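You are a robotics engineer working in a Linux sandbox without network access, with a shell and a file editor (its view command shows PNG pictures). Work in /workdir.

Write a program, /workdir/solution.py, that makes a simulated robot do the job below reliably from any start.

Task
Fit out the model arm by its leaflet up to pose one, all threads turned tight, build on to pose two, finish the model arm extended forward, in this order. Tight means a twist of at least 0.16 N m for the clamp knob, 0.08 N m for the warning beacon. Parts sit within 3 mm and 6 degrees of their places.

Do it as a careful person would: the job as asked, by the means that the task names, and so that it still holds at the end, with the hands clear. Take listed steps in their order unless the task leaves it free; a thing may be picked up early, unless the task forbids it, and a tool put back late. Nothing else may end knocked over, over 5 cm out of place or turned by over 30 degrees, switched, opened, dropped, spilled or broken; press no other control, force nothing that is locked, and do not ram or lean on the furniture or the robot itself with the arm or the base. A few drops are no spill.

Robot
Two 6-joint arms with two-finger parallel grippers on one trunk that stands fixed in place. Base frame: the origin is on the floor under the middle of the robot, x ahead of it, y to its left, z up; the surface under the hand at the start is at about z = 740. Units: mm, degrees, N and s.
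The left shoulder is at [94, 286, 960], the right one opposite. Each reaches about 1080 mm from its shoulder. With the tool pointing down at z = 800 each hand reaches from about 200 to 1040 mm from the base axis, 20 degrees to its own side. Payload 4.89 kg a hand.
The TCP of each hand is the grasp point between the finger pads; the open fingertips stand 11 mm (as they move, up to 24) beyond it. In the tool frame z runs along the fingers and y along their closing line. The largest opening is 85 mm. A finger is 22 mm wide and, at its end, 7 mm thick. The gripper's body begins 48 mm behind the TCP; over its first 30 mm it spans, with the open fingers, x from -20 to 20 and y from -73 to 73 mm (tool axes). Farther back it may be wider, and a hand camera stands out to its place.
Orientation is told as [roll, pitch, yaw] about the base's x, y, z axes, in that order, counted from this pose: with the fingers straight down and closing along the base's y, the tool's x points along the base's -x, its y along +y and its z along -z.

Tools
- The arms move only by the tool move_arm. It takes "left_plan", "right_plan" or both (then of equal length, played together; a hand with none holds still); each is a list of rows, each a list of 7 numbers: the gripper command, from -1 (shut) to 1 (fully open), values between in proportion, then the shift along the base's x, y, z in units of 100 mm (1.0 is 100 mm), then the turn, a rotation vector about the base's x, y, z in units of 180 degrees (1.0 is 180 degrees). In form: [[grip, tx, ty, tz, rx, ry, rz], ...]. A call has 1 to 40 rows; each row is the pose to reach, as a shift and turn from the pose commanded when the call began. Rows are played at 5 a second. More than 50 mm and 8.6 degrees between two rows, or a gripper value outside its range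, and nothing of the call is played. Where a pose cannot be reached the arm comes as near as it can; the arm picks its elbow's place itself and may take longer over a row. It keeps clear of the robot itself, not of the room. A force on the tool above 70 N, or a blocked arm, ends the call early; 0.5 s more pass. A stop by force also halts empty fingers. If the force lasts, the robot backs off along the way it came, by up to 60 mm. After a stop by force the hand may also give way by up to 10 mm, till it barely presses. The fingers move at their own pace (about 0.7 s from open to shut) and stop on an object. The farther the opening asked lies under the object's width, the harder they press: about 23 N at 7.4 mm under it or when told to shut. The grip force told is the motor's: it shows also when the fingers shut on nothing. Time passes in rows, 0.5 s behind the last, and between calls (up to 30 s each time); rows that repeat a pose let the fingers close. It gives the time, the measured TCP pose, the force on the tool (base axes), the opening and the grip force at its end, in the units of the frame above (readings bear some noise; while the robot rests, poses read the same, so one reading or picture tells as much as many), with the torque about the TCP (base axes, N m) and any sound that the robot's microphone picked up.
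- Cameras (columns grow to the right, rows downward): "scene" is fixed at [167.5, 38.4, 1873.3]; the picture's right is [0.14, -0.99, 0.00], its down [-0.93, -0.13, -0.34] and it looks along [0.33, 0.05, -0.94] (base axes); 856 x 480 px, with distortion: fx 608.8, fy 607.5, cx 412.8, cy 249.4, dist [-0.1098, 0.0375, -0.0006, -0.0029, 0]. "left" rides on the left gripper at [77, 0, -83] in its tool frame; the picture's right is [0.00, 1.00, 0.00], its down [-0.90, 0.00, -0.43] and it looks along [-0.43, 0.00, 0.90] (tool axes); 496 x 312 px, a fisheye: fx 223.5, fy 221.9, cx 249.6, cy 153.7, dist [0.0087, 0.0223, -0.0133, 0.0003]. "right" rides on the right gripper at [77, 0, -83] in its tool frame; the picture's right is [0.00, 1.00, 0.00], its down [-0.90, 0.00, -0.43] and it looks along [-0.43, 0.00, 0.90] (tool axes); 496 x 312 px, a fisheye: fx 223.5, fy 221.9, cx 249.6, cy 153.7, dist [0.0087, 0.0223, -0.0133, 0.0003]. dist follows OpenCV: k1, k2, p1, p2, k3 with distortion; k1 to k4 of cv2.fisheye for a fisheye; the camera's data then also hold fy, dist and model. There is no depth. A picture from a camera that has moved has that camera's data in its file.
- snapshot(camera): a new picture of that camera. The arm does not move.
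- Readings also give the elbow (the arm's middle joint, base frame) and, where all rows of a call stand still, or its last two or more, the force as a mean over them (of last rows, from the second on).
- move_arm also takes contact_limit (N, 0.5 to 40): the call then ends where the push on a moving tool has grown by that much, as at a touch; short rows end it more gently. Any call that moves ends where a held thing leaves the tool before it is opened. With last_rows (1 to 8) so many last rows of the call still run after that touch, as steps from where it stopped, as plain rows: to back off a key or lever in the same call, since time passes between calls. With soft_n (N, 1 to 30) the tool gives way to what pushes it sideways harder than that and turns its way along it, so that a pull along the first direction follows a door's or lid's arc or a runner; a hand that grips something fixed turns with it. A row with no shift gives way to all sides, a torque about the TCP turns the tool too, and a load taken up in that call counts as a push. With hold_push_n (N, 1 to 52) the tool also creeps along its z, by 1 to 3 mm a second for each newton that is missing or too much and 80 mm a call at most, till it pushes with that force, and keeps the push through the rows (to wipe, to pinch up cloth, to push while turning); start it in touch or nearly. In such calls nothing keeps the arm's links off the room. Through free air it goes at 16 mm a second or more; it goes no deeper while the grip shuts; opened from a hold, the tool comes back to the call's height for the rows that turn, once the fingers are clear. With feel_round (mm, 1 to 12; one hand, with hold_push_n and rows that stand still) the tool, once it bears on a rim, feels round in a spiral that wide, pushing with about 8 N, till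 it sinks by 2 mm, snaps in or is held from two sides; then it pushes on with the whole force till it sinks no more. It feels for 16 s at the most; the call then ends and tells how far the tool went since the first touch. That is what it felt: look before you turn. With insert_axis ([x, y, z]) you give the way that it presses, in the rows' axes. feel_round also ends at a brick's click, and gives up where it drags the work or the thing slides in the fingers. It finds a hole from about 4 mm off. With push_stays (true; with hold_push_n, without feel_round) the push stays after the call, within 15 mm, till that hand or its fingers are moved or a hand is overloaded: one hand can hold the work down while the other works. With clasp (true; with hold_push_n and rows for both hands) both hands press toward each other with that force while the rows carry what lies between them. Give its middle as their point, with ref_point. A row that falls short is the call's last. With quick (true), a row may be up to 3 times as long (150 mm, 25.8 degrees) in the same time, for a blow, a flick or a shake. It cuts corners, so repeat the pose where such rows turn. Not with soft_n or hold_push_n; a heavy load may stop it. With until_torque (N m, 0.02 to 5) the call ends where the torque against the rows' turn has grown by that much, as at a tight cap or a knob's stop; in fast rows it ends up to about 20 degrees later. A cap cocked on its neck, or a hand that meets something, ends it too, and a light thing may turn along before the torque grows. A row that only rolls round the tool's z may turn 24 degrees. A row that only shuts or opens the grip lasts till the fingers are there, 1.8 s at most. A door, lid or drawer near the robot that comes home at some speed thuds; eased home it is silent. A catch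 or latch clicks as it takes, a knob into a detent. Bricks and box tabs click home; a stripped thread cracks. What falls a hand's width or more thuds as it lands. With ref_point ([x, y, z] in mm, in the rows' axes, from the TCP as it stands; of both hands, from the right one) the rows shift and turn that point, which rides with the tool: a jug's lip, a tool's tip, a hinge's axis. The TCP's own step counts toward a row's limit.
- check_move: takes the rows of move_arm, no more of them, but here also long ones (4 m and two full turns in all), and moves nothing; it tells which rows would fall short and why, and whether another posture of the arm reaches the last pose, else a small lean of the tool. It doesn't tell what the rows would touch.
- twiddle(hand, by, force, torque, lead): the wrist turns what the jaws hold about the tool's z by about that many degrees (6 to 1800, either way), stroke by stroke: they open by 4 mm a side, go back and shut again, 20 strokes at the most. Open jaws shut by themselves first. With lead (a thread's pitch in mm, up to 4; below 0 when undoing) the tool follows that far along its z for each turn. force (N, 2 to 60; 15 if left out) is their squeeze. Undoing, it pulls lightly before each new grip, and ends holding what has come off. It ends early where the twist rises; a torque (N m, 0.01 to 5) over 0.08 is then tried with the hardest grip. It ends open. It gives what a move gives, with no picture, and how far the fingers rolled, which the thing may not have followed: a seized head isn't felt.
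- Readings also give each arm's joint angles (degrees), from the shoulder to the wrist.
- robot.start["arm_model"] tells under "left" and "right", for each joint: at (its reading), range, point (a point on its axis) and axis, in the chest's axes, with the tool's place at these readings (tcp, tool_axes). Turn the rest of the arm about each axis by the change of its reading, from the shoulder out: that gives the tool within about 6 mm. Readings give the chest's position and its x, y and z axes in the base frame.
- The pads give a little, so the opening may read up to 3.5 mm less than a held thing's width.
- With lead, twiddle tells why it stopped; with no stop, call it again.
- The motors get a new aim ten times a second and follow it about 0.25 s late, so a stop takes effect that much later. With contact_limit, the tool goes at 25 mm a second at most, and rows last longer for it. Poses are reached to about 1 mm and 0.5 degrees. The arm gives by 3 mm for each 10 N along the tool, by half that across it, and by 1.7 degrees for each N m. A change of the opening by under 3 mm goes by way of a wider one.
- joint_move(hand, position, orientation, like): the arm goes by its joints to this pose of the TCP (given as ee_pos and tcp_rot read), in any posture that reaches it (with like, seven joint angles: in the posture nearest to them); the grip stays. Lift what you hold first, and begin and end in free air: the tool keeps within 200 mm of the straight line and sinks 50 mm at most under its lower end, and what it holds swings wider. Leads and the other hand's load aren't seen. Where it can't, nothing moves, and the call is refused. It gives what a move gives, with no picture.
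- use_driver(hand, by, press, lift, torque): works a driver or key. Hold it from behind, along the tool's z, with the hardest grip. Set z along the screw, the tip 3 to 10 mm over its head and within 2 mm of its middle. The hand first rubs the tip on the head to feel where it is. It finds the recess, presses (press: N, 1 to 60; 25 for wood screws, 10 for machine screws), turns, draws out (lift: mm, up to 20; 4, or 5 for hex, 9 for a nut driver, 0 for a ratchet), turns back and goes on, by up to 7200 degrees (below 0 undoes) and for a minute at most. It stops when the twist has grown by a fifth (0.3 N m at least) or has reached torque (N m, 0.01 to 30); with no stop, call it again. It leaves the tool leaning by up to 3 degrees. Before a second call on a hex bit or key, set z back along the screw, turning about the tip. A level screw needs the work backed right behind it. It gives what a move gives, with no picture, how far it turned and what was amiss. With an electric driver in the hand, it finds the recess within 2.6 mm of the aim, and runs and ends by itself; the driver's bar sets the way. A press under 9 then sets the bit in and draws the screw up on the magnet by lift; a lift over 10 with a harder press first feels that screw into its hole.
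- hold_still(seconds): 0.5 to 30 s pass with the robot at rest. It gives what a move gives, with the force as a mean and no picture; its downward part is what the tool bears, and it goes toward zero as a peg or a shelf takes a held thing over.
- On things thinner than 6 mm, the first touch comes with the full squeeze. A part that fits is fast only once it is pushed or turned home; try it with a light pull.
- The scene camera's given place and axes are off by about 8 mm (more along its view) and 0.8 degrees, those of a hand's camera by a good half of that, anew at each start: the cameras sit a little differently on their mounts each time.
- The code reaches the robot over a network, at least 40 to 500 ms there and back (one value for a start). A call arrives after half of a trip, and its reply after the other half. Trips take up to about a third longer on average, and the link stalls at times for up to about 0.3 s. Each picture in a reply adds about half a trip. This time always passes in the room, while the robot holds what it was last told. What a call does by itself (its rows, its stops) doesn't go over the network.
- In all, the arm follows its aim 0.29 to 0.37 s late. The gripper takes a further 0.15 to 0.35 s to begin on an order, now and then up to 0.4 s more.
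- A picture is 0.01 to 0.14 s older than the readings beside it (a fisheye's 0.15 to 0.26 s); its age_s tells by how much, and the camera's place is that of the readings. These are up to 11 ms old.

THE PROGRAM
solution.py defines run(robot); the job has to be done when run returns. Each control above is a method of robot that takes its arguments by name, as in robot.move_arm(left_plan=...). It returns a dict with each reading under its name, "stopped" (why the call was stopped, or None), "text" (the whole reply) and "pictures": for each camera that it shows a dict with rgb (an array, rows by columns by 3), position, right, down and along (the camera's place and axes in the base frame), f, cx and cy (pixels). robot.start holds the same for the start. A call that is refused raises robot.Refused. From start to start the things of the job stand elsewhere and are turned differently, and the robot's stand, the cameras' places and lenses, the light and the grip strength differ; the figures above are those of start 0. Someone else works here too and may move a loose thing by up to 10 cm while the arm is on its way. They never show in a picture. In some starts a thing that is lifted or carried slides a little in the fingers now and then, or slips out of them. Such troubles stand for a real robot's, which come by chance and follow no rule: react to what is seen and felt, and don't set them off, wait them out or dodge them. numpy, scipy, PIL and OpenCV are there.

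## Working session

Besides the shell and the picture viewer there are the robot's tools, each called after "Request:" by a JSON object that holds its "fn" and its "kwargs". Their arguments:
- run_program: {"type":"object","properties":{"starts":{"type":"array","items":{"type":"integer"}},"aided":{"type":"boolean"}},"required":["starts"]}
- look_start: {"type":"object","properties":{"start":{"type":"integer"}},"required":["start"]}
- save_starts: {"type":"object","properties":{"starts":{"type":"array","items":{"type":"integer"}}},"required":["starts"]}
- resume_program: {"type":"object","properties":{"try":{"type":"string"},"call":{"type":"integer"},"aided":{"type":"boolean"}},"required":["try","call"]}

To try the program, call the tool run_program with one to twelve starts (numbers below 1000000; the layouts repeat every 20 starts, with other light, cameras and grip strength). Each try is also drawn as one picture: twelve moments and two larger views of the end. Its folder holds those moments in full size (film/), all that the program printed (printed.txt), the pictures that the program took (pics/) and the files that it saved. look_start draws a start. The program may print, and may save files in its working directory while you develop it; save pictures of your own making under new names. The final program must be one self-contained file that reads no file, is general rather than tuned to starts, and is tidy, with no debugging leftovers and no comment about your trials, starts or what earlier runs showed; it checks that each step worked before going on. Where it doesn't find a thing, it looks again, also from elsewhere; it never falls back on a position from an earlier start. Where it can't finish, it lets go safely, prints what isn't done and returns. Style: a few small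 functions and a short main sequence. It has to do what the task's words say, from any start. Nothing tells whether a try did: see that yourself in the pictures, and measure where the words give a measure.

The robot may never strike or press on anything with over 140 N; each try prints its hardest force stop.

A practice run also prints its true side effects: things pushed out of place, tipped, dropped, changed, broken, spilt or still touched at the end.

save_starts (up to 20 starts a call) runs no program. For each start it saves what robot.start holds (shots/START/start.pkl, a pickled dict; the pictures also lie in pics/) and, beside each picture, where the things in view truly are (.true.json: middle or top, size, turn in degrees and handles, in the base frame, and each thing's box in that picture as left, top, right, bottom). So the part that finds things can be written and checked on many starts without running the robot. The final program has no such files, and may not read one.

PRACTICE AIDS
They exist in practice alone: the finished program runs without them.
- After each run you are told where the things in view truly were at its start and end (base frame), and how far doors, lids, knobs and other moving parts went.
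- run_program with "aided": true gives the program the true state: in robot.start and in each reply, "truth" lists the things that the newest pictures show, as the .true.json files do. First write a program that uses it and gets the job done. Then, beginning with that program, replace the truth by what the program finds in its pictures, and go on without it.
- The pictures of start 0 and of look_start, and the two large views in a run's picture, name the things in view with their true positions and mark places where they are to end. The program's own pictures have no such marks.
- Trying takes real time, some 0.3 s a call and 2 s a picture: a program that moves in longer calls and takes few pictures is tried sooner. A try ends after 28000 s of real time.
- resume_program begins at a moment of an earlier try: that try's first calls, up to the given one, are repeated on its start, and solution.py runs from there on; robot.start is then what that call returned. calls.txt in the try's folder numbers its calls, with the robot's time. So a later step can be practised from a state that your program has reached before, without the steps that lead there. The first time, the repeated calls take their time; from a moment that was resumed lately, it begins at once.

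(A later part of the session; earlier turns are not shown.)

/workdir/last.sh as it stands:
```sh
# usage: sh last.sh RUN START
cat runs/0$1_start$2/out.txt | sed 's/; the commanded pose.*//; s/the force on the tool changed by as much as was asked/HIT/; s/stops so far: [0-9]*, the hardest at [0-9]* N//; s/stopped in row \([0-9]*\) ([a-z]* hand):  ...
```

```bash
cd /workdir; ls; sh last.sh 25 32 | tail -80
```

```text
ba.py
basepar.pkl
basepar2.pkl
build.sh
dev.py
devdrop.py
devlog.py
devtrace.py
discs.pkl
drops19.pkl
e.py
e1.py
ed.py
ev.py
exp.py
final.py
fit0.py
fitbase.py
fitparts.py
geo0.py
joints.pkl
last.sh
lib0.py
lib1.py
main.py
mk.sh
mkdrops.py
mkexp.py
mkjoints.py
mkseats.py
mont.py
o0.txt
o1.txt
off0.pkl
pics
runs
seats.pkl
shots
solution.py
src
src_016
src_017
src_018
src_019
src_020
start0
t.py
t10.py
t11.py
t12.py
t2.py
t3.py
t4.py
t5.py
t6.py
t7.py
t8.py
t9.py
v
wr2.pkl
wrists.pkl
 509 1027 l 8 rel [0.5 0 1.7] F [-1.6 1.2 -0.4] gap 34.7 r7 HIT
 510 1029 l 13 rel [1 0.5 0.8] F [-1.5 1.1 0.7] gap 34.7 heard: snap r6 HIT
 518 1039 joints [0.2 0.4 0.1 -1.5] true [0 0.2 0 0]
 518 1039 seated yellow motor 0.47 err [0.4 -1 0.3] y93 t90
 521 1045 loose True yaw 90 err [0.4 -0.2 0.5] y-150 t0
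 526 1054 loose True yaw 90 err [0.5 -0.1 0.4] y-150 t0
 528 1058 take == white encoder left [0 40 30] gap 31.9
 538 1071 seat 2 d [0.1 0.3 -0.1] 0.1
 541 1074 held [-0 -50 0] d [-0.4 0.1 -0.3] 0.0 err [1.2 -0.9 -0.5] y96 t90 
 543 1080 l 6.5 rel [-0.6 -0.4 3.6] F [-0.7 1.8 1.4] gap 31.9 
 544 1082 l 8 rel [-0.5 -0 1] F [-0.9 2.9 0.5] gap 31.9 heard: snap r6 HIT
 552 1092 joints [0.1 0.3 0.7 -1.5] true [0 0.2 0 0]
 552 1092 seated white encoder 0.43 err [1.2 -0.9 0.3] y88 t90
 552 1092 choose_hold == shoulder 60 left [0.85 -0.4 -0.34] [-10.22 2.44 67.1]
 566 1120 joints [-0.7 57.6 0.3 -0.9] true [-0.7 57.6 0 0]
 573 1136 REST green motor own 90 true 90 [508.0, 41.0, 754.0] -31.0
 573 1136 loose True yaw -31 err [0.3 -0.9 0.1] y-31 t90
 578 1147 loose True yaw -31 err [0.3 -1 0.1] y-31 t90
 580 1150 take == green motor right [-0 -15 59] gap 27.9
 590 1162 seat 2 d [-0.2 0.3 -0.6] 0.3
 593 1166 held [-33 -12 8] d [-0.3 0.1 0] -0.0 err [1.4 -0.4 0.1] y-90 t90 
 595 1172 r 6.5 rel [-0.3 -1.2 7.3] F [-1 0.2 -0.3] gap 27.9 r13 HIT
 596 1173 r 8 rel [-0.3 -1.3 7.4] F [-0.8 -1.1 -0.1] gap 27.9 r4 HIT
 597 1175 r 13 rel [0.2 -0.9 7] F [0.1 -1.5 0.6] gap 27.9 r6 HIT
 598 1179 r 22 rel [0.2 -1.1 -1] F [-17.5 -6.2 4.1] gap 27.9 heard: snap
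 606 1189 joints [0 58 -0.2 1.7] true [0 57.8 0.2 0.1]
 606 1189 seated green motor 0.4 err [0.4 -1.2 -0] y-90 t90
 609 1196 loose True yaw 90 err [0.3 -1 0.5] y64 t0
 614 1205 loose True yaw 90 err [0.5 -0.9 0.4] y64 t0
 616 1208 take == orange encoder right [0 40 -30] gap 26.0
 626 1223 seat 2 d [-0.1 0.4 0.4] 0.1
 629 1226 held [-25 -47 19] d [-0.2 0.1 0] 0.0 err [0.6 -0.6 0.5] y90 t90 
 631 1232 r 6.5 rel [0.6 0.4 4.8] F [0.1 -2 -2] gap 26.0 
 632 1234 r 8 rel [0.2 -0.2 -0.2] F [-0.4 -0.4 0.2] gap 26.0 heard: snap r7 HIT
 640 1244 joints [0.1 58.1 -0.3 0.9] true [0 57.8 0.2 0.2]
 640 1244 seated orange encoder 0.54 err [1.3 -1.3 -0.2] y90 t90
 640 1244 choose_hold == elbow 60 right [0.82 -0.57 -0] [8.73 4.39 55]
 654 1274 joints [-0.2 59.9 56.5 4.5] true [-0.3 59.7 57 0.2]
 657 1279 loose True yaw -109 err [-0.3 -1.1 0.2] y-110 t90
 662 1288 loose True yaw -109 err [-0.3 -0.9 0.5] y-110 t90
 664 1291 take == blue motor right [0 -20 -20] gap 20.1
 674 1304 seat 2 d [-0.4 0.3 1] 0.4
 677 1307 held [28 -18 -10] d [-0.3 -0 0] -0.0 err [0.6 -1.3 0.7] y-91 t90 
 679 1313 r 6.5 rel [0.1 0.2 6.4] F [0.6 0.3 -1.2] gap 20.1 
 680 1316 r 8 rel [0.3 -0.6 -1.3] F [-0.7 -2.6 -1.8] gap 20.1 heard: snap r10 HIT
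 688 1326 joints [-0.1 59.8 56.9 -0.8] true [0 59.7 57 0.3]
 688 1326 seated blue motor 0.13 err [0.2 -0.6 0.3] y-90 t90
 688 1326 choose_hold == wrist -30 right [0.7 -0.7 -0.17] [9.29 5.71 33.42]
 701 1353 joints [-0.2 59.8 57.3 -35] true [-0.1 59.8 57.5 -31.6]
 704 1359 loose True yaw 73 err [0.3 -0.6 0.3] y162 t0
 709 1368 loose True yaw 74 err [0.3 -0.5 0.4] y162 t0
 711 1371 take == force sensor right [0 40 -17] gap 36.0
 721 1386 seat 2 d [-0.4 -0.1 0.7] 0.2
 724 1389 held [0 -42 90] d [-0.1 0.2 -0.1] 0.1 err [-0.1 -1 0.7] y-101 t82 
 726 1394 r 2.5 rel [-0.4 0.3 6.9] F [0.1 -0.1 0.4] gap 36.0 r11 HIT
 727 1396 r 6.5 rel [-0.3 -0.7 6.8] F [0.2 -0.7 -0.5] gap 36.0 r7 HIT
 729 1400 r 2.5 rel [0.5 -1.7 6.4] F [0.2 0.1 -0.6] gap 36.0 r9 HIT
 731 1404 r 2.5 rel [-0.1 -0.1 6.6] F [0 -0.3 -0.4] gap 36.0 r13 HIT
 733 1409 r 2.5 rel [0.8 -2.9 5.8] F [-0.3 -0.7 -0.6] gap 36.0 r16 HIT
 734 1412 r 6.5 rel [-0.4 -3.4 2.3] F [2.4 -1.5 -2.6] gap 36.0 
 735 1414 r 8 rel [1.1 -2.8 -1.1] F [-2.6 -5.6 -0.9] gap 36.0 heard: snap
 743 1425 joints [-0.1 60 57.9 -34.1] true [0 59.9 58 -33.2]
 743 1425 seated force sensor -0.15 err [0.2 -0.6 0.9] y-107 t85
 746 1431 loose True yaw 140 err [0.5 -0.3 0.2] y50 t0
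 751 1441 loose True yaw 140 err [0.8 -0.4 0.1] y50 t0
 753 1444 take == model hand right [-0 40 -40] gap 42.0
 755 1448 DROP model hand at [515 -185 826]
 757 1451 PRINT Trying again: rehearsed drop.
 763 1458 joints [-0 59.9 58.2 -33.7] true [nan 59.9 58 -33.2]
 763 1458 seated model hand None err [172.4 -43.3 81.3] y122 t90
 763 1458 joints [-0 59.9 58.1 -33.9] true [nan 59.9 58 -33.2]
 790 1496 spot_parts mod:524,-219,t90
 797 1539 REST model hand own 90 true 90 [513.0, -199.0, 761.0] 122.0
 797 1539 loose True yaw -153 err [0.3 -0.7 0.1] y122 t90
 802 1552 loose True yaw -153 err [0.3 -0.7 0] y122 t90
 804 1555 take == model hand right [-0 55 117] gap 26.2
 809 1564 PRINT Trying again: the model hand slipped out of the fingers.
 810 1565 r F [-0.5 0.5 0] gap 0.0 r1 the held thing left the tool
 810 1565 PRINT Trying again: the right hand was held up: r1 the held thing left the tool
 812 1571 end cpu 144.903490781
```

```bash
cd /workdir; wc -l src/*; cat src/g_job.py | sed -n 1,420p
```

```text
  160 src/a_geometry.py
  229 src/b_kit.py
  101 src/c_arm.py
  111 src/d_seeing.py
  135 src/d_spot.py
  243 src/d_tfit.py
  164 src/e_hand.py
  199 src/f_plan.py
  400 src/g_job.py
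 1742 total
# ---------------------------------------------------------------- the bench

class Bench:
    """The two hands and what they know. One hand works while the other waits aside."""

    def __init__(self, robot):
        self.world = World(table=740.0)
        self.hands = [Hand(robot, side, self.world) for side in ("left", "right")]
        self.hand = self.hands[0]

    def use(self, hand):
        if hand is not self.hand:
            self.hand.park()
            self.hand = hand
        return hand

    def overview(self, lines=(700, 500)):
        """Views of the whole table from high up."""
        views = []
        for hand in sorted(self.hands, key=lambda hand: hand is not self.hand):
            self.use(hand).open(WIDEST)
            for x, y in ((lines[1], 350), (lines[0], 350), (lines[0], 110), (lines[1], 110)):
                hand.travel(tool_pose((x, y * hand.arm.sign + 25, self.world.table + HIGH)))
                views.append(hand.look())
        return views

    def survey(self):
        """Find the model and what stands round it, and learn how the cameras sit on the hands."""
        world = self.world
        for hand in self.hands:
            hand.go([shifted(hand.pose, (0, 0, world.table + HIGH - hand.pose[2, 3]))])
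        self.hands[1].park()
        views = self.overview()
        base = spot_base(world, views)
        if base is None:
            views += self.overview(lines=(800, 400))
            base = spot_base(world, views)
        if base is None:
            raise Trouble("the model arm is nowhere to be seen")
        world.base = base
        calibrate(world, views, (6, 4, 3, 2), joint_spread=HELD)
        map_clutter(world, views)
        spot_parts(world, views)
        for hand in reversed(self.hands):
            side = hand.arm.sign
            for height, aside, pitch, yaw in ((190, 0, -60, 0), (50, 0, -40, 0), (10, 90, -30, -60), (10, 90, 10, -30)):
                target = carry(world.base, [(0, 25 + aside * side, height)])[0]
                views.append(self.use(hand).look_at(target, pitch, yaw * side, distance=190))
        if calibrate(world, views, (4, 3, 2, 1.5, 1.5), joint_spread=1) < 0.5:
            raise Trouble("the model arm does not look as it should")

    def find_again(self, part):
        """Look over the table anew for all loose parts, from other places too if this one doesn't show."""
        views = []
        for lines in ((700, 500), (790, 400)):
            views += self.overview(lines)
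            spot_parts(self.world, views)
            if part.pose is not None:
                return
            part.dropped = True
        raise Trouble(f"the {part.name} is nowhere to be seen")

    def inspect(self, target):
        """Views of a place on the model from above and from the front; they also give its joint angles."""
        views = [self.hand.look_at(target, -10), self.hand.look_at(target, -50, distance=170)]
        measure_joints(self.world, views)
        return views

    def check_seat(self, part, fast):
        """See whether the part is home on its seat, stands off it or is gone, and note which."""
        part.fitted = True
        views = self.inspect(self.world.seat(part)[:3, 3])
        proud = measure_seated(self.world, part, views)
        part.fitted = fast and proud is not None and proud < 2
        if not part.fitted:
            measure_joints(self.world, views)
        part.perched = not part.fitted and proud is not None and proud > -2.5
        part.pose = self.world.seat(part) @ frame((0, 0, proud)) if part.perched else None
        for twin in self.world.loose():
            twin.dropped |= twin.solids is part.solids and not (part.fitted or part.perched)


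# ---------------------------------------------------------------- taking a part and letting it go

def tell_ends(hand, part, view):
    """Only its bore tells the ends of a knob or an encoder apart: look at one of them, if this view doesn't."""
    x, y, z = part.pose[:3, 2]
    if abs(z) < 0.5:
        view = hand.look_at(part.place, -35, (np.degrees(np.arctan2(y, x)) + 90) % 180 - 90, 165, part)
    ways = part.pose, part.pose @ frame(2 * part.centre, (180, 0, 0))
    facing, averted = sorted(ways, key=lambda pose: pose[:3, 2] @ (view.eye - part.place))
    part.pose = facing if shows_bore(view, facing) else averted


def size_up(bench, part, aside):
    """Measure the part from above with the hand that is to take it, and from the side if need be; gives the views."""
    world, place = bench.world, part.place
    move = choose_move(bench.hands, part, aside)
    hand = bench.use(move[0] if move else bench.hands[int(place[1] < 0)])
    views = [hand.look_at(place, 10, distance=165, part=part)]
    if not part.dropped:
        search_loose(world, part, views)
    if part.dropped or not measure_loose(world, part, views):
        views.insert(0, hand.look_at(place, -25, -60 * hand.arm.sign, 165, part))
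        search_loose(world, part, views, part.rests)
        if not measure_loose(world, part, views):
            part.pose = None
            part.not_at.append(place)
            raise Trouble(f"the {part.name} is not where it was")
    if part.plain:
        tell_ends(hand, part, views[-1])
    return views


def still_there(hand, part, views):
    """Measure the part once more between the open fingers, unless other things hide it there."""
    view = hand.look()
    covered = hidden(hand.world.bodies(part), view.eye, carry(part.pose, part.corners)).mean()
    return covered > 0.2 or measure_loose(hand.world, part, [*views, view])


def take(hand, part, grip, views=()):
    """Come down on the part and grip it. Given views of it, first see that it is still there."""
    width = part.width(grip[1, :3])
    hand.open(width + SPARE)
    hand.travel(backed(part.pose @ np.linalg.inv(grip), APPROACH))
    touched = hand.follow([part.pose @ np.linalg.inv(grip)], contact_limit=6)
    if not touched and (not views or still_there(hand, part, views)):
        tool = part.pose @ np.linalg.inv(grip)
        hand.follow([tool])
        hand.open(0)
        if abs(hand.gap - width) < 3.5:
            hand.held, hand.grip = part, shifted(grip, (np.linalg.inv(hand.pose) @ tool)[:3, 3] * (1, 0, 1))
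            return
        if hand.gap > width:  # it stands on an edge: tip it over
            hand.follow([shifted(hand.goal, 10 * UP) @ frame(turn=(20, 0, 0))], contact_limit=8)
    hand.open(width + SPARE)
    hand.follow([backed(hand.pose, APPROACH)])
    part.pose, part.perched = None, False
    raise Trouble(f"the {part.name} was not between the fingers")


def pick_up(bench, part, aside=False):
    """Measure the part, grip it and lift it. Gives the grip and the turn that it is to have on its seat, if any."""
    views = size_up(bench, part, aside)
    hand, grip, turn = need_move(bench.hands, part, aside)
    take(bench.use(hand), part, grip, views)
    hand.go([backed(hand.goal, APPROACH)])
    return grip, turn


def check_held(hand):
    """Make sure that the part is still in the fingers, and follow it if it slid."""
    view = hand.look()
    if not hand.holding:
        raise Trouble(f"the {hand.held.name} slipped out of the fingers")
    hand.grip = measure_held(hand.held, hand.grip, view)


def leave(hand, way_out):
    """Open the fingers and draw them off the part."""
    part, hand.held = hand.held, None
    hand.open(part.width(hand.grip[1, :3]) + LOOSE)
    hand.follow([shifted(hand.pose, way_out * APPROACH)])


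def lay_down(hand):
    """Put the held part on a free spot of the table."""
    part, pose = hand.held, choose_rest(hand)
    hand.travel(shifted(pose @ np.linalg.inv(hand.grip), UP * APPROACH))
    check_held(hand)
    tool = pose @ np.linalg.inv(hand.grip)
    if not hand.follow([shifted(tool, UP * 5)], contact_limit=4):
        hand.follow([shifted(tool, -2 * UP)], step=1, contact_limit=3)
    part.pose, part.perched = part.resting(pose, hand.world.table), False
    part.moves += 1
    leave(hand, UP)


def free_hand(bench):
    """Put down what the hand still holds after trouble; of a part that it lost, see whether it is on its seat."""
    hand, part = bench.hand, bench.hand.held
    if hand.holding:
        lay_down(hand)
        bench.inspect(bench.world.seat(part)[:3, 3])
    elif part:
        hand.held, part.pose = None, None
        bench.check_seat(part, fast=False)
        if not part.perched:
            bench.find_again(part)


# ---------------------------------------------------------------- putting a part on

def sight_seat(hand, tool):
    """Measure the held part's seat, with the hand turned as it will be there, so that errors cancel."""
    world, part = hand.world, hand.held
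    seat, bodies, views = world.seat(part), world.bodies(part), []
    marks = carry(seat, np.c_[circle(14, 8), np.full(8, part.depth + 1)])
    approach = shifted(tool, APPROACH * seat[:3, 2])
    hand.travel(approach)
    for side in (-1, 1):
        offsets = grid((-30, 0, -55, 30), (30 * side, 55 * side, 0), (10, -20, -50))
        poses = approach @ shifted(np.eye(4), offsets)
        covered = [hidden([*bodies, (pose, gripper_solids(hand.gap)), (pose @ hand.grip, part.solids)],
                          (pose @ CAMERA_MOUNT)[:3, 3], marks).sum() for pose in poses]
        room, slack = hand.room(poses, hand.gap, bodies)
        costs = 20 * np.array(covered) + distance_between(poses, tool) - 0.8 * abs(offsets[:, 1]).clip(0, 35)
        path = hand.reach_any([poses[k] for k in costs.argsort() if room[k].min() > 12 and slack[k] > 0][:4])
        if path is not None:
            views.append(hand.look())
            views[-1].load = [(views[-1].tool @ hand.grip, part.solids)]
            hand.go([*path[::-1], approach])
    return measure_seat(world, part, views)


def standing_off(hand, seat):
    return (hand.pose @ hand.grip - seat)[:3, 3] @ seat[:3, 2]


def feelings(part):
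    """Where round its seat to try a part. On the wrist it is mostly the height that is in doubt."""
    if part.link == "wrist":
        return [(0, -0.3), (0, -1.7), (0, 1), (0, -3), (1.3, -1), (-1.3, -1), (1.3, 0.4), (-1.3, 0.4), (0, 2.4)]
    return [(0, 0), (0, 0), *(circle(2.4, 8) if part.misses % 2 else circle(1.2, 6))]


def engage(hand, seat):
    """Set the held part on its peg or into its socket, feeling round for it with light touches; gives the seat."""
    part, across, way_out = hand.held, hand.world.seat(hand.held)[:3, :2], seat[:3, 2]
    touch, sag = (2.5, 0.3) if part.link == "wrist" else (6.5, 0.0)  # so far out, the model gives way to each touch

    def tool(height, aside=(0, 0)):
        return shifted(seat @ np.linalg.inv(hand.grip), height * way_out + across @ aside)

    def depth():
        return part.depth - standing_off(hand, seat)

    hand.go([tool(APPROACH), tool(part.depth + 14)])
    check_held(hand)
    hand.follow([tool(part.depth + 7), tool(part.depth + 3)], step=4, contact_limit=4)
    for aside in feelings(part):
        seat = shifted(seat, -sag * UP)
        hand.follow([tool(part.depth + 1.5, aside), tool(part.depth - 4.5, aside)], step=0.6, contact_limit=touch)
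        if 0.5 < depth() < 2.6:  # caught in the chamfer
            hand.follow([shifted(hand.pose, -3.5 * way_out)], step=0.6, contact_limit=touch + 4)
        if not hand.holding:
            break
        if depth() > (1.8 if part.torque else 2.6):
            return seat
        if sag:
            seat = shifted(seat, -depth() * way_out)
        hand.follow([shifted(hand.pose, 3 * way_out)])
    hand.follow([tool(APPROACH)])
    part.misses += 1
    raise Trouble(f"the {part.name} does not go on")


def press_home(hand, seat):
    """Push the part on, harder each time, till it clicks; failing that, it must stand a light pull."""
    part, way_out = hand.held, seat[:3, 2]
    for force in (8, 13, 22):
        way = standing_off(hand, seat) + force / 4
        hand.follow([shifted(hand.goal, -way * way_out)], step=1, contact_limit=force)
        if any("snap" in sound for sound in hand.sounds):
            return True
    hand.follow([hand.pose])
    if hand.follow([shifted(hand.pose, 6 * way_out)], step=0.6, contact_limit=8):
        return True
    hand.follow([shifted(hand.pose, APPROACH * way_out)])
    raise Trouble(f"the {part.name} does not click home")


def tighten(hand, seat, grip):
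    """Run the part down its thread in a grip so light that it slips at the end, then twist it; tells if it is tight."""
    part, width = hand.held, hand.gap
    run = np.clip(standing_off(hand, seat), 0.1, part.depth - LEAD_IN)
    hand.follow([shifted(hand.goal, -UP * (standing_off(hand, seat) - run + 1))], step=0.6, contact_limit=3)
    hand.open(width + LOOSE)
    angles = np.linspace(0, STROKE, 6)
    for height in np.arange(run, 0, -PITCH * STROKE / 360):
        start = shifted(seat @ np.linalg.inv(grip), UP * height)
        if hand.play(np.array([start @ spin(angle) for angle in (0, *angles, *angles[::-1])]),
                     [hand.opening] + [width - 2] * 6 + [hand.opening] * 6):
            hand.open(hand.opening)
            hand.go(hand.arm.sweep(hand.pose, start))
    for _ in range(int(run / PITCH * 360 / STROKE) + 5):
        stopped = hand.call("twiddle", hand=hand.side, by=STROKE, force=25, torque=part.torque, lead=PITCH)
        if stopped:
            return "twist" in stopped
        hand.go(hand.arm.sweep(hand.pose, start))
    return False


def fit_part(bench, part):
    """Bring the part onto its seat and drive it home; one that lies badly is only laid down better."""
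    if part.perched:
        hand, grip, _ = need_move(bench.hands, part)
        take(bench.use(hand), part, grip)
        seat = bench.world.seat(part)
    else:
        grip, turn = pick_up(bench, part)
        hand = bench.hand
        if turn is None:
            return lay_down(hand)
        seat = sight_seat(hand, bench.world.seat(part) @ turn @ np.linalg.inv(hand.grip)) @ turn
        hand.sounds.clear()
        seat = engage(hand, seat)
    fast = tighten(hand, seat, grip) if part.torque else press_home(hand, seat)
    leave(hand, seat[:3, 2])
    bench.check_seat(part, fast)
    if not part.fitted:
        raise Trouble(f"the {part.name} is not home")


def turn_joint(bench, joint, angle):
    """Take the link beyond the joint and swing it to the angle."""
    world, link = bench.world, HOLDS[joint][0]
    if abs(world.angles[joint] - angle) < 20:  # a small error may have been misjudged from afar
        bench.inspect(world.links()[link][:3, 3])
        if abs(world.angles[joint] - angle) < NEAR_ENOUGH:
            return
    hand, hold, width = choose_hold(bench.hands, joint, angle)
    tool = world.links()[link] @ hold
    bench.use(hand).open(width + SPARE)
    hand.travel(backed(tool, APPROACH))
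    if not hand.follow([tool], contact_limit=8):
        hand.open(0)
        stages = np.linspace(world.angles[joint], angle + np.copysign(1.5, angle - world.angles[joint]), 30)
        hand.follow([world.links(**{joint: stage})[link] @ hold for stage in stages], step=8, turn=3)
        world.angles[joint] += turn_between(tool, hand.pose) @ world.links()[joint][:3, :3] @ JOINTS[joint][1]
        hand.open(width + SPARE)
    hand.follow([backed(hand.pose, APPROACH)])
    bench.inspect(world.links()[link][:3, 3])


# ---------------------------------------------------------------- the job

STEPS = ["rear clamp knob", "front clamp knob", "red motor", "stop button", "warning beacon", ("waist", 0),
         "yellow motor", "white encoder", ("shoulder", 60), "green motor", "orange encoder",  # pose one
         ("elbow", 60), "blue motor",  # pose two
         ("wrist", -30), "force sensor", "model hand"]  # extended forward
ATTEMPTS = 12  # at each step


def undone(world, steps):
    """What these steps ask for and isn't so: joints to turn, then parts to fit."""
    pose = {**START_POSE, **dict(step for step in steps if step not in world.parts)}
    return ([(joint, angle) for joint, angle in pose.items() if abs(world.angles[joint] - angle) >= NEAR_ENOUGH]
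            + [step for step in steps if step in world.parts and not world.parts[step].fitted])


def work_on(bench, step):
    """Fit a part or turn a joint, unless something has to be moved aside first."""
    world, part = bench.world, bench.world.parts.get(step)
    if part and part.pose is None:
        bench.find_again(part)
    obstacles = in_the_way(bench.hands, part) if part else world.in_the_lane() if step[0] == "shoulder" else []
    movable = next((other for other in obstacles if choose_move(bench.hands, other, aside=True)), None)
    if movable:
        pick_up(bench, movable, aside=True)
        lay_down(bench.hand)
    elif part:
        fit_part(bench, part)
    else:
        turn_joint(bench, *step)


def work_through(bench, steps):
    """Do and redo the steps till they all hold."""
    for _ in range(ATTEMPTS):
        try:
            free_hand(bench)
            if undone(bench.world, steps):
                work_on(bench, undone(bench.world, steps)[0])
            if not undone(bench.world, steps):
                return
        except Trouble as trouble:
            print(f"Trying again: {trouble}.")
    raise Trouble("one step does not work out")


def withdraw(bench):
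    """Put down what is still held and take the hand away from the model."""
    for action in (lambda: free_hand(bench), bench.hand.park) * 2:
        try:
            action()
        except Trouble as trouble:
            print(f"While withdrawing: {trouble}.")


def run(robot):
    bench = Bench(robot)
    try:
        bench.survey()
        for count in range(len(STEPS)):
            work_through(bench, STEPS[:count + 1])
    except Trouble as trouble:
        print(f"Giving up: {trouble}. Not done: {undone(bench.world, STEPS)}")
    withdraw(bench)
```

```bash
cd /workdir; cat devdrop.py; ls runs/025 | head -30; ls runs/025/*32*; tail -20 runs/025/*32*/printed.txt | cut -c1-300
```

```text
# ---- rehearsal of drops (development only)
import random
RNG = random.Random()
DROPPED = set()
P_DROP = 0.25; ATTEMPTS = 9
_go = Hand.go
def _go_drop(h, path, **k):
    p = h.held
    if p is not None and h.holding and p.name not in DROPPED and len(path) > 4:
        DROPPED.add(p.name)
        if RNG.random() < P_DROP:
            i = RNG.randrange(0, len(path) - 2)
            if i: h.follow(path[:i])
            say(tag(), "DROP", p.name, "at", carry(h.pose @ h.grip, [p.centre])[0].round())
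            h.opening = min(h.gap + 25, 85)
            h.follow(path[i:i + 2]); h.open(0)
            raise Trouble("rehearsed drop")
    return _go(h, path, **k)
Hand.go = _go_drop
_search = search_loose
def search_loose(world, part, views, rests=()):
    t = true_of(part.name, part.place)
    _search(world, part, views, rests)
    if rests and t is not None:
        say(tag(), "REST", part.name, "own %.0f true %s" % (np.degrees(np.arccos(np.clip(part.pose[2, 2], -1, 1))), t["tilt"]), t["centre"], t["yaw"])
NEEDS = {"yellow motor": ["white encoder"], "green motor": ["orange encoder"], "force sensor": ["model hand"]}
def _run(robot):
    RNG.seed(str(robot.start["left_ee_pos"]) + str(robot.start["right_wrist_force"]) + "b")
    bench = Bench(robot); bench.survey(); skipped = []
    for count in range(len(STEPS)):
        if STEPS[count] in skipped: continue
        try: work_through(bench, [s for s in STEPS[:count + 1] if s not in skipped])
        except Trouble as e:
            skipped += [STEPS[count]] + NEEDS.get(STEPS[count], []); say(tag(), "SKIP", STEPS[count])
    withdraw(bench)
    import builtins; builtins.print("skipped", skipped)
def print(*a): say(tag(), "PRINT", *a)ls: cannot access 'runs/025': No such file or directory
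ls: cannot access 'runs/025/*32*': No such file or directory
tail: cannot open 'runs/025/*32*/printed.txt' for reading: No such file or directory
```

```bash
cd /workdir; cat src/e_hand.py src/f_plan.py
```

```text
# ---------------------------------------------------------------- a hand

HIGH = 380.0  # above the table, clear of the upright model


class Hand:
    """One arm with its gripper and camera."""

    def __init__(self, robot, side, world):
        self.robot, self.side, self.world = robot, side, world
        self.arm = Kinematics(side, robot.start)
        self.camera = Camera(robot.start["pictures"][side])
        self.reading, self.sounds = robot.start, []
        self.opening = WIDEST
        self.held = self.grip = None  # a part, and its pose in the tool frame
        self.bias = self.read("ee_pos") - View(robot.start["pictures"][side], self.camera, WIDEST).tool[:3, 3]
        self.goal, self.aim = self.pose, self.told  # where the hand was sent last, and what it was told for that
        self.allowance = np.zeros(6)  # for the arm's error

    def read(self, name):
        return np.array(self.reading[f"{self.side}_{name}"], float)

    @property
    def told(self):
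        return tool_pose(self.read("ee_pos"), *self.read("tcp_rot"))

    @property
    def pose(self):
        return shifted(self.told, self.camera.shift - self.bias)

    @property
    def gap(self):
        return float(min(self.read("finger_gap"), WIDEST))

    @property
    def holding(self):
        return self.held is not None and self.opening == 0 and self.gap > self.held.width(self.grip[1, :3]) - 6

    def call(self, tool, **arguments):
        """Use one of the robot's tools; tells why it was stopped, if it was."""
        try:
            self.reading = getattr(self.robot, tool)(**arguments)
        except self.robot.Refused as refusal:
            raise Trouble(f"{tool} was refused: {refusal}") from refusal
        self.sounds += [line for line in self.reading["text"].splitlines() if line.startswith("heard")]
        if self.reading["stopped"] or tool == "twiddle":
            self.goal, self.aim, self.allowance = self.pose, self.told, np.zeros(6)
        return self.reading["stopped"]

    def look(self):
        self.call("hold_still", seconds=0.5)
        view = View(self.robot.snapshot(camera=self.side)["pictures"][self.side], self.camera, self.gap)
        self.bias += 0.3 * (self.pose - view.tool)[:3, 3]
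        return view

    def play(self, poses, openings=None, **options):
        """One row for each pose. The rows allow for the arm's present error, most of which outlasts a short move."""
        if np.linalg.norm(self.read("wrist_force")) < 4:
            self.allowance = steps_between(self.aim, self.told) * 75 / (100 + distance_between(self.pose, poses[-1]))
        steps = steps_between(self.aim, shifted(poses, self.bias - self.camera.shift)) - self.allowance
        grips = 2 * np.broadcast_to(self.opening if openings is None else openings, len(poses)) / WIDEST - 1
        rows = np.c_[grips, steps / np.repeat((100, 180), 3)]
        stopped = self.call("move_arm", **{f"{self.side}_plan": rows.tolist()}, **options)
        if not stopped:
            self.goal, self.aim = poses[-1], stepped(self.aim, steps[-1])
        return stopped

    def follow(self, path, step=40.0, turn=7.5, **options):
        """Move through the poses in rows of even pace; tells why it was stopped, if it was."""
        path = np.array([self.goal, *path])
        lengths = distance_between(path[:-1], path[1:])
        marks = np.r_[0, np.cumsum(np.maximum(lengths / step, angle_between(path[:-1], path[1:]) / turn) + 1e-6)]
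        times = np.linspace(0, marks[-1], int(marks[-1]) + 2)[1:]
        rows = np.tile(np.eye(4), (len(times), 1, 1))
        rows[:, :3, 3] = np.transpose([np.interp(times, marks, path[:, k, 3]) for k in range(3)])
        rows[:, :3, :3] = Slerp(marks, Rotation.from_matrix(path[:, :3, :3]))(times).as_matrix()
        for chunk in np.array_split(rows, (len(rows) + 19) // 20):
            stopped = self.play(np.r_[chunk, chunk[-1:]], **options)
            if stopped:
                return stopped
        return None

    def open(self, opening):
        self.opening = float(np.clip(opening, 0, WIDEST))
        self.play(self.goal[None])

    def room(self, poses, gap, bodies, load=()):
        """For each pose, the room round each ball of the arm and of its load, and the slack of its joints."""
        joints, links = self.arm.solve(poses)
        balls = np.r_[gripper_balls(gap), np.reshape(load, (-1, 4))]
        placed = np.dstack([carry(poses, balls[:, :3]), np.tile(balls[:, 3], (len(poses), 1))])
        return self.world.room(np.concatenate([placed, links], 1), bodies), self.arm.slack(joints)

    def ways(self, start, end):
        """Lists of poses to pass through: straight, or away from the model, over it and in front of it."""
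        ends, base = np.array([start, end]), self.world.base[:3, 3]
        ways = [[start, end]]
        for away, height, front in itertools.product((0, 50), (0, 110, 180, 260, HIGH), (1000, -150, -260)):
            cleared = shifted(ends, away * unit((ends[:, :3, 3] - base) * (1, 1, 0)))
            raised = shifted(cleared, np.outer(np.maximum(base[2] + height - ends[:, 2, 3], 0), (0, 0, 1)))
            drawn = shifted(raised, np.outer(np.minimum(base[0] + front - cleared[:, 0, 3], 0), (1, 0, 0)))
            ways += [[start, *drawn, end], [start, cleared[0], raised[0], *drawn, raised[1], cleared[1], end]]
        lengths = [sum(distance_between(*pair) for pair in itertools.pairwise(way)).round() for way in ways]
        return [ways[index] for index in np.unique(lengths, return_index=True)[1]]

    def route(self, end):
        """The shortest roomy path to the pose, or else the roomiest; None if there is none."""
        start, bodies = self.pose, self.world.bodies(self.held)
        solids = self.held.solids if self.held else ()
        load = [(*carry(self.grip, [solid.middle])[0], 0.8 * solid.radius) for solid in solids]
        ends = np.array([start, end])
        margins = self.room(ends, self.gap, bodies, load)[0].min(1) - 1
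        most, roomiest = min(margins.min(), 5), None
        for way in self.ways(start, end):
            path = np.concatenate([self.arm.sweep(*pair) for pair in itertools.pairwise(way)])
            room, slack = self.room(path, self.gap, bodies, load)
            wanted = np.minimum((margins + 0.05 * distance_between(path[:, None], ends)).min(1), 14)
            if slack.min() > -2 and (room.min(1) > wanted).all():
                return path
            if slack.min() > -2 and room.min() > most:
                most, roomiest = room.min() + 0.5, path
        return roomiest

    def reach_any(self, poses):
        """Go to the first of the poses that there is a way to; gives that way, or None."""
        path = next((path for path in map(self.route, poses) if path is not None), None)
        if path is not None:
            self.go(path)
        return path

    def travel(self, *poses):
        """Go to one of the poses; where there is no way from here, try from roomier places nearby."""
        for _ in range(4):
            if self.reach_any(poses) is not None:
                return
            nearby = shifted(self.pose, 60 * grid((-1, 0, 1), (0, -1, 1), (1, 0)))
            room = self.room(nearby, self.gap, self.world.bodies(self.held))[0].min(1)
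            self.reach_any(nearby[np.argsort(-room, kind="stable")])
        raise Trouble(f"the {self.side} hand has no clear way")

    def go(self, path, **options):
        """Follow a path that should be free."""
        stopped = self.follow(path, **options)
        if stopped or distance_between(self.pose, path[-1]) > 14:
            raise Trouble(f"the {self.side} hand was held up: {stopped or 'out of reach'}")

    def park(self):
        self.travel(tool_pose((430, 500 * self.arm.sign, self.world.table + HIGH)))

    def look_at(self, target, pitch, yaw=0, distance=210, part=None):
        """A view of the target, from as near to that direction as is clear and as lets the loose part there show."""
        choices = grid(range(-60, 21, 10), range(-90, 91, 15), (0, 40, 90, 150))
        costs = abs(choices - (pitch, yaw, 0)) @ (1, 0.5, 0.3)
        choices, costs = choices[costs.argsort()[:250]], np.sort(costs)[:250]
        poses = np.array([tool_pose(target, 0, *choice[:2]) for choice in choices])
        sights = unit(CAMERA_MOUNT[:3, 2] - 0.15 * CAMERA_MOUNT[:3, 1]) * (distance + choices[:, 2:])
        poses = poses @ shifted(np.eye(4), -sights - CAMERA_MOUNT[:3, 3])
        room, slack = self.room(poses, self.gap, self.world.bodies(self.held))
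        clear = np.flatnonzero((room.min(1) > 20) & (slack > 5))
        if part:
            others, marks = self.world.bodies(part), carry(part.pose, part.corners[::5])
            costs[clear] += [200 * hidden(others, eye, marks).mean() for eye in (poses[clear] @ CAMERA_MOUNT)[:, :3, 3]]
        self.travel(*poses[sorted(clear, key=costs.item)[:6]])
        return self.look()
# ---------------------------------------------------------------- choosing grips

SPARE = 14.0  # how much wider than a thing the fingers open to take it
LOOSE = 8.0  # and to leave it
APPROACH = 70.0  # from how far they come in a straight line
DROP = 4.0  # from how high a part is let go if the fingers cannot come lower
STROKE = 115  # of the wrist on a thread
PITCH = 1.25  # of the threads
LEAD_IN = 4.5  # how far a threaded part slides on before its thread takes
UP = np.array([0.0, 0.0, 1.0])


def closings(part, directions):
    """The tool's yaw and the part's width along each of these directions in the part that is level."""
    for direction in directions:
        x, y, z = part.pose[:3, :3] @ direction
        if abs(z) < 0.13:
            yield np.degrees(np.arctan2(-x, y)), part.width(direction)


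def crosswise(part, step):
    return closings(part, [spin(turn)[:3, 1] for turn in range(0, 360, step if part.round else 90)])


def grasps(part):
    """Tool poses that grip the part deeply across its axis, with the fingertips just off the table."""
    lying = abs(part.pose[2, 2]) < 0.5  # then the fingers are kept from sticking out beyond its face
    middle = carry(part.pose, [(0, 0, max(part.middle, 14.5 * lying))])[0]
    height = max(middle[2] - 9, part.foot(part.pose) + 2.5)
    poses = []
    for (yaw, width), lean in itertools.product(crosswise(part, 15), range(-55, 56, 5)):
        aside = np.clip(lean / 4, -9, 9)
        tip = (*middle[:2], height + (11 - abs(aside)) * abs(np.sin(np.radians(lean))))
        poses.append(tool_pose(tip, 0, lean, yaw) @ frame((aside, 0, -fingertip(width))))
    return np.array(poses).reshape(-1, 4, 4)


def pinches(part):
    """Tool poses that grip the part with the very tips, to tip it over or to get it out of a tight place."""
    points = carry(part.pose, [(0, 0, part.middle), (0, 0, (part.middle + part.centre[2]) / 2)])
    holds = list(itertools.product(points, crosswise(part, 45)))
    holds += itertools.product([part.place], closings(part, (UP, -UP)))
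    return np.array([tool_pose(point, 0, lean, yaw) @ frame((aside, 0, 4 - fingertip(width)))
                     for point, (yaw, width) in holds for aside in (-6, -3, 0, 3, 6)
                     for lean in (-65, -55, -45, -35, -20, 0, 20, 35, 45, 55, 65)]).reshape(-1, 4, 4)


def strain(hand, paths, gap, bodies):
    """For each row of tool poses, a cost that grows near things and near joint limits; infinite if it is blocked."""
    slack = hand.arm.slack(hand.arm.solve(paths.reshape(-1, 4, 4))[0]).reshape(paths.shape[:2]).min(1)
    costs = np.where(slack > 0, np.maximum(20 - slack, 0) / 5, np.inf)
    reached = np.flatnonzero(slack > 0)
    if len(reached):
        room = hand.room(paths[reached].reshape(-1, 4, 4), gap, bodies)[0].reshape(len(reached), paths.shape[1], -1)
        costs[reached] += np.square(np.maximum(14 - room.min(1), 0)).sum(1) / 150
        costs[reached[room.min((1, 2)) < 0.5]] = np.inf
    return costs


def awkwardness(poses):
    """A cost that favours a tool that points down, with its camera towards the robot."""
    return 10 * (1 + poses[..., 2, 2]) + 1 - poses[..., 1, 1]


def approaches(tools):
    return np.stack([backed(tools, distance) for distance in (0, 20, 45, APPROACH)], 1)


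def deliveries(tools, way_out, threaded):
    """The poses that each tool pose is reached through along the way out, and turned through on a thread."""
    poses = [shifted(tools, way_out * distance) for distance in (0, 15, 40, APPROACH)]
    if threaded:
        poses += [shifted(tools, way_out * height) @ spin(angle)
                  for angle in range(0, STROKE + 6, 15) for height in (0, 8)]
    return np.stack(poses, 1)


def choose_grip(hands, part, tools, bodies, goals, way_out=UP, threaded=False):
    """The best hand and grip to bring the part to one of the goals, with that goal's index; None if none will do."""
    grips = np.linalg.inv(tools) @ part.pose
    ends = goals @ np.linalg.inv(grips)[:, None]
    widths = part.width(grips[:, 1, :3]).round(-1)
    best, choice = np.inf, None
    for hand, width in itertools.product(hands, set(widths)):
        alike = np.flatnonzero(widths == width)
        width = part.width(grips[alike[0], 1, :3])
        taking = np.full(len(tools), np.inf)
        taking[alike] = strain(hand, approaches(tools[alike]), width + SPARE, bodies) + awkwardness(tools[alike])
        usable = np.isfinite(taking)[:, None] & (ends[..., 2, 2] < (-0.999 if threaded else -0.3))
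        if not usable.any():
            continue
        _, first, same = np.unique(ends[usable].round(1) + 0.0, return_index=True, return_inverse=True, axis=0)
        paths = deliveries(ends[usable][first], way_out, threaded)
        giving = strain(hand, paths, width + (SPARE if threaded else LOOSE), bodies)
        giving[hand.room(paths[:, 0], width, bodies)[0].min(1) < 0] = np.inf
        grasp, goal = np.nonzero(usable)
        costs = giving[same] + awkwardness(ends[usable])
        costs += taking[grasp] - hand.arm.sign * (part.pose[1, 3] + goals[0, 1, 3]) / 600
        if costs.min() < best:
            best, choice = costs.min(), (hand, grips[grasp[costs.argmin()]], goal[costs.argmin()])
    return choice


def resting_places(world, part):
    """Sets of poses for the part at a free spot on the table, the best first.

    Best is the usual way up. Any other way it is to point elsewhere each time, till a grip can right it.
    """
    def poses(rest, yaws):
        return np.concatenate([spot @ spin(yaw) @ rest @ part.alike() for yaw in yaws])

    spot, (usual, *others), any_way = frame(world.free_spot(part)), part.rests, range(0, 360, 45)
    return ([poses(usual, any_way)] + [poses(rest, [90 + 135 * part.moves]) for rest in others[:1]]
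            + [poses(rest, any_way) for rest in others])


def choose_move(hands, part, aside=False, ignored=()):
    """A hand, a grip and the part's turn on its seat; None if no grip will do.

    There is no turn if the part is to go aside, or must first be laid down better.
    """
    world = hands[0].world
    seat, bodies = world.seat(part), world.bodies(part, *ignored)
    peg_unseen = part.round and part.folds and part.pose[2, 2] < 0.9  # a square peg's turn shows from above only
    if part.perched or not (aside or peg_unseen):
        turns = np.eye(4)[None] if part.perched else part.alike()
        choice = choose_grip(hands, part, grasps(part), bodies, seat @ turns, seat[:3, 2], bool(part.torque))
        if choice:
            return *choice[:2], turns[choice[2]]
    for goals in () if part.perched else resting_places(world, part):
        for grips, height in ((grasps, 0), (pinches, 0), (pinches, DROP)):
            choice = choose_grip(hands, part, grips(part), bodies, shifted(goals, UP * height))
            if choice:
                return *choice[:2], None
    return None


def need_move(hands, part, aside=False):
    move = choose_move(hands, part, aside)
    if move is None:
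        raise Trouble(f"no grip takes the {part.name}")
    return move


def in_the_way(hands, part):
    """The loose parts round this one or round its seat, nearest first, if they make the work on it harder."""
    def ease(ignored):
        move = choose_move(hands, part, ignored=ignored)
        return 0 if move is None else 1 if move[2] is None else 2

    world = hands[0].world
    ends = np.array([part.place, world.seat(part)[:3, 3]])
    apart = {other: np.linalg.norm(other.place - ends, axis=1).min() for other in world.lying(part)}
    near = sorted((other for other in apart if apart[other] < 110), key=apart.get)
    return near if near and (now := ease(())) < 2 and ease(near) > now else []


def choose_rest(hand):
    """The best pose to let go of the held part in."""
    bodies, places = hand.world.bodies(hand.held), resting_places(hand.world, hand.held)
    for goals, height in [*itertools.product(places, (0, DROP)), *itertools.product(places, [15])]:
        tools = shifted(goals @ np.linalg.inv(hand.grip), UP * height)
        costs = strain(hand, deliveries(tools, UP, False), hand.gap + LOOSE, bodies) + awkwardness(tools)
        if np.isfinite(costs.min()):
            return shifted(goals[costs.argmin()], UP * height)
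    raise Trouble(f"there is no place for the {hand.held.name}")


# To turn a joint: the link that is held, its middle along the hinge, distances along it, its thickness and its width.
HOLDS = {"waist": ("shoulder", -5, (45, 55), 20, 46.5), "shoulder": ("shoulder", -5, (55, 65), 20, 45.5),
         "elbow": ("elbow", 15, (45, 55), 17.4, 37), "wrist": ("wrist", 15, (29, 32), None, 36)}


def choose_hold(hands, joint, angle):
    """The best hand and grip to turn a joint to the angle, with the link's width there.

    The fingers close on the link's narrow sides, so that they can twist it without levering on the joints below.
    For the waist they must lie nearly flat on them, or they would slip round the link's corners.
    """
    world = hands[0].world
    link, middle, distances, thickness, breadth = HOLDS[joint]
    stages = [{joint: stage} for stage in np.linspace(world.angles[joint], angle, 5)]
    best, choice = np.inf, None
    for hand, skew in itertools.product(hands, (0, -10, 10) if joint == "waist" else (0, -25, 25, -35, 35, -45, 45)):
        width = np.dot(abs(spin(skew)[1, :2]), (thickness, breadth)) if thickness else breadth
        holds = np.array([spin(skew) @ tool_pose((0, 0, distance), 0, lean - 90) @ spin(flip)
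                          for distance in distances for lean in (0, 10, 20, 35) for flip in (0, 180)])
        holds = shifted(backed(holds, fingertip(width) - 15), (middle, 0, 0))
        costs = np.full(len(holds), abs(skew) / 12 if thickness else 0.0)
        for stage in stages:
            tools = world.links(**stage)[link] @ holds
            paths = approaches(tools) if stage in (stages[0], stages[-1]) else tools[:, None]
            effort = strain(hand, paths, width + SPARE, world.bodies(**stage)) + 0.3 * awkwardness(tools)
            costs += effort / len(stages)
        if costs.min() < best:
            best, choice = costs.min(), (hand, holds[costs.argmin()], width)
    if choice is None:
        raise Trouble(f"no grip turns the {joint}")
    return choice
```

```bash
cd /workdir; cat last.sh; ls runs | tail -15; cat ev.py | head -40
```

```text
# usage: sh last.sh RUN START
cat runs/0$1_start$2/out.txt | sed 's/; the commanded pose.*//; s/the force on the tool changed by as much as was asked/HIT/; s/stops so far: [0-9]*, the hardest at [0-9]* N//; s/stopped in row \([0-9]*\) ([a-z]* hand): /r\1 /; s/  */ /g; s/\[ /[/g; s/ \]/]/g; s/ call / /; s/measure_//; s/stopped: the twist at the wrist rose to the torque asked for/TIGHT/; s/; trying again//; s/fingers rolled/rolled/; s/\.\([] ]\)/\1/g'
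022_start21
023_start21
024_start21
025_start23
025_start25
025_start27
025_start28
025_start29
025_start31
025_start32
025_start33
025_start34
025_start37
025_start40
025_start42
import sys,re
run=sys.argv[1]
for s in sys.argv[2:]:
    print('== start',s); out=[]
    for l in open(f'runs/0{run}_start{s}/out.txt'):
        m=re.match(r'\s*(\d+)\s+(\d+) (\w+) (.*)',l)
        if not m: 
            out.append(l.strip()[:100]); continue
        n,t,k,r=m.groups()
        if k=='DROP': out.append(f'\n{n} DROP '+r.split(' at ')[0]+' z'+re.findall(r'\d+',r)[-1])
        elif k=='REST': out.append('R'+'/'.join(re.findall(r'own (\d+) true (\d+)',r)[0]))
        elif k=='SKIP': out.append('SKIP '+r+'\n')
        elif k=='PRINT':
            if 'rehearsed' in r: continue
            for a,b in (('nowhere','NOWHERE'),('not where','notwhere'),('between','notbetween'),('no grip','nogrip'),('not go on','nogo'),('click','noclick'),('not home','nothome'),('no clear','noway'),('left the tool','slip'),('slipped','slip'),('no place','noplace')):
                if a in r: out.append(f'{b}@{n}'); break
            else: out.append(n+' '+r[:90])
        elif k=='take': out.append('t:'+r.split()[1][:3])
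        elif k=='measure_seated' and 'None' not in r: out.append('OK'+re.search(r' (-?[\d.]+)',r).group(1))
    print(' '.join(out))
```

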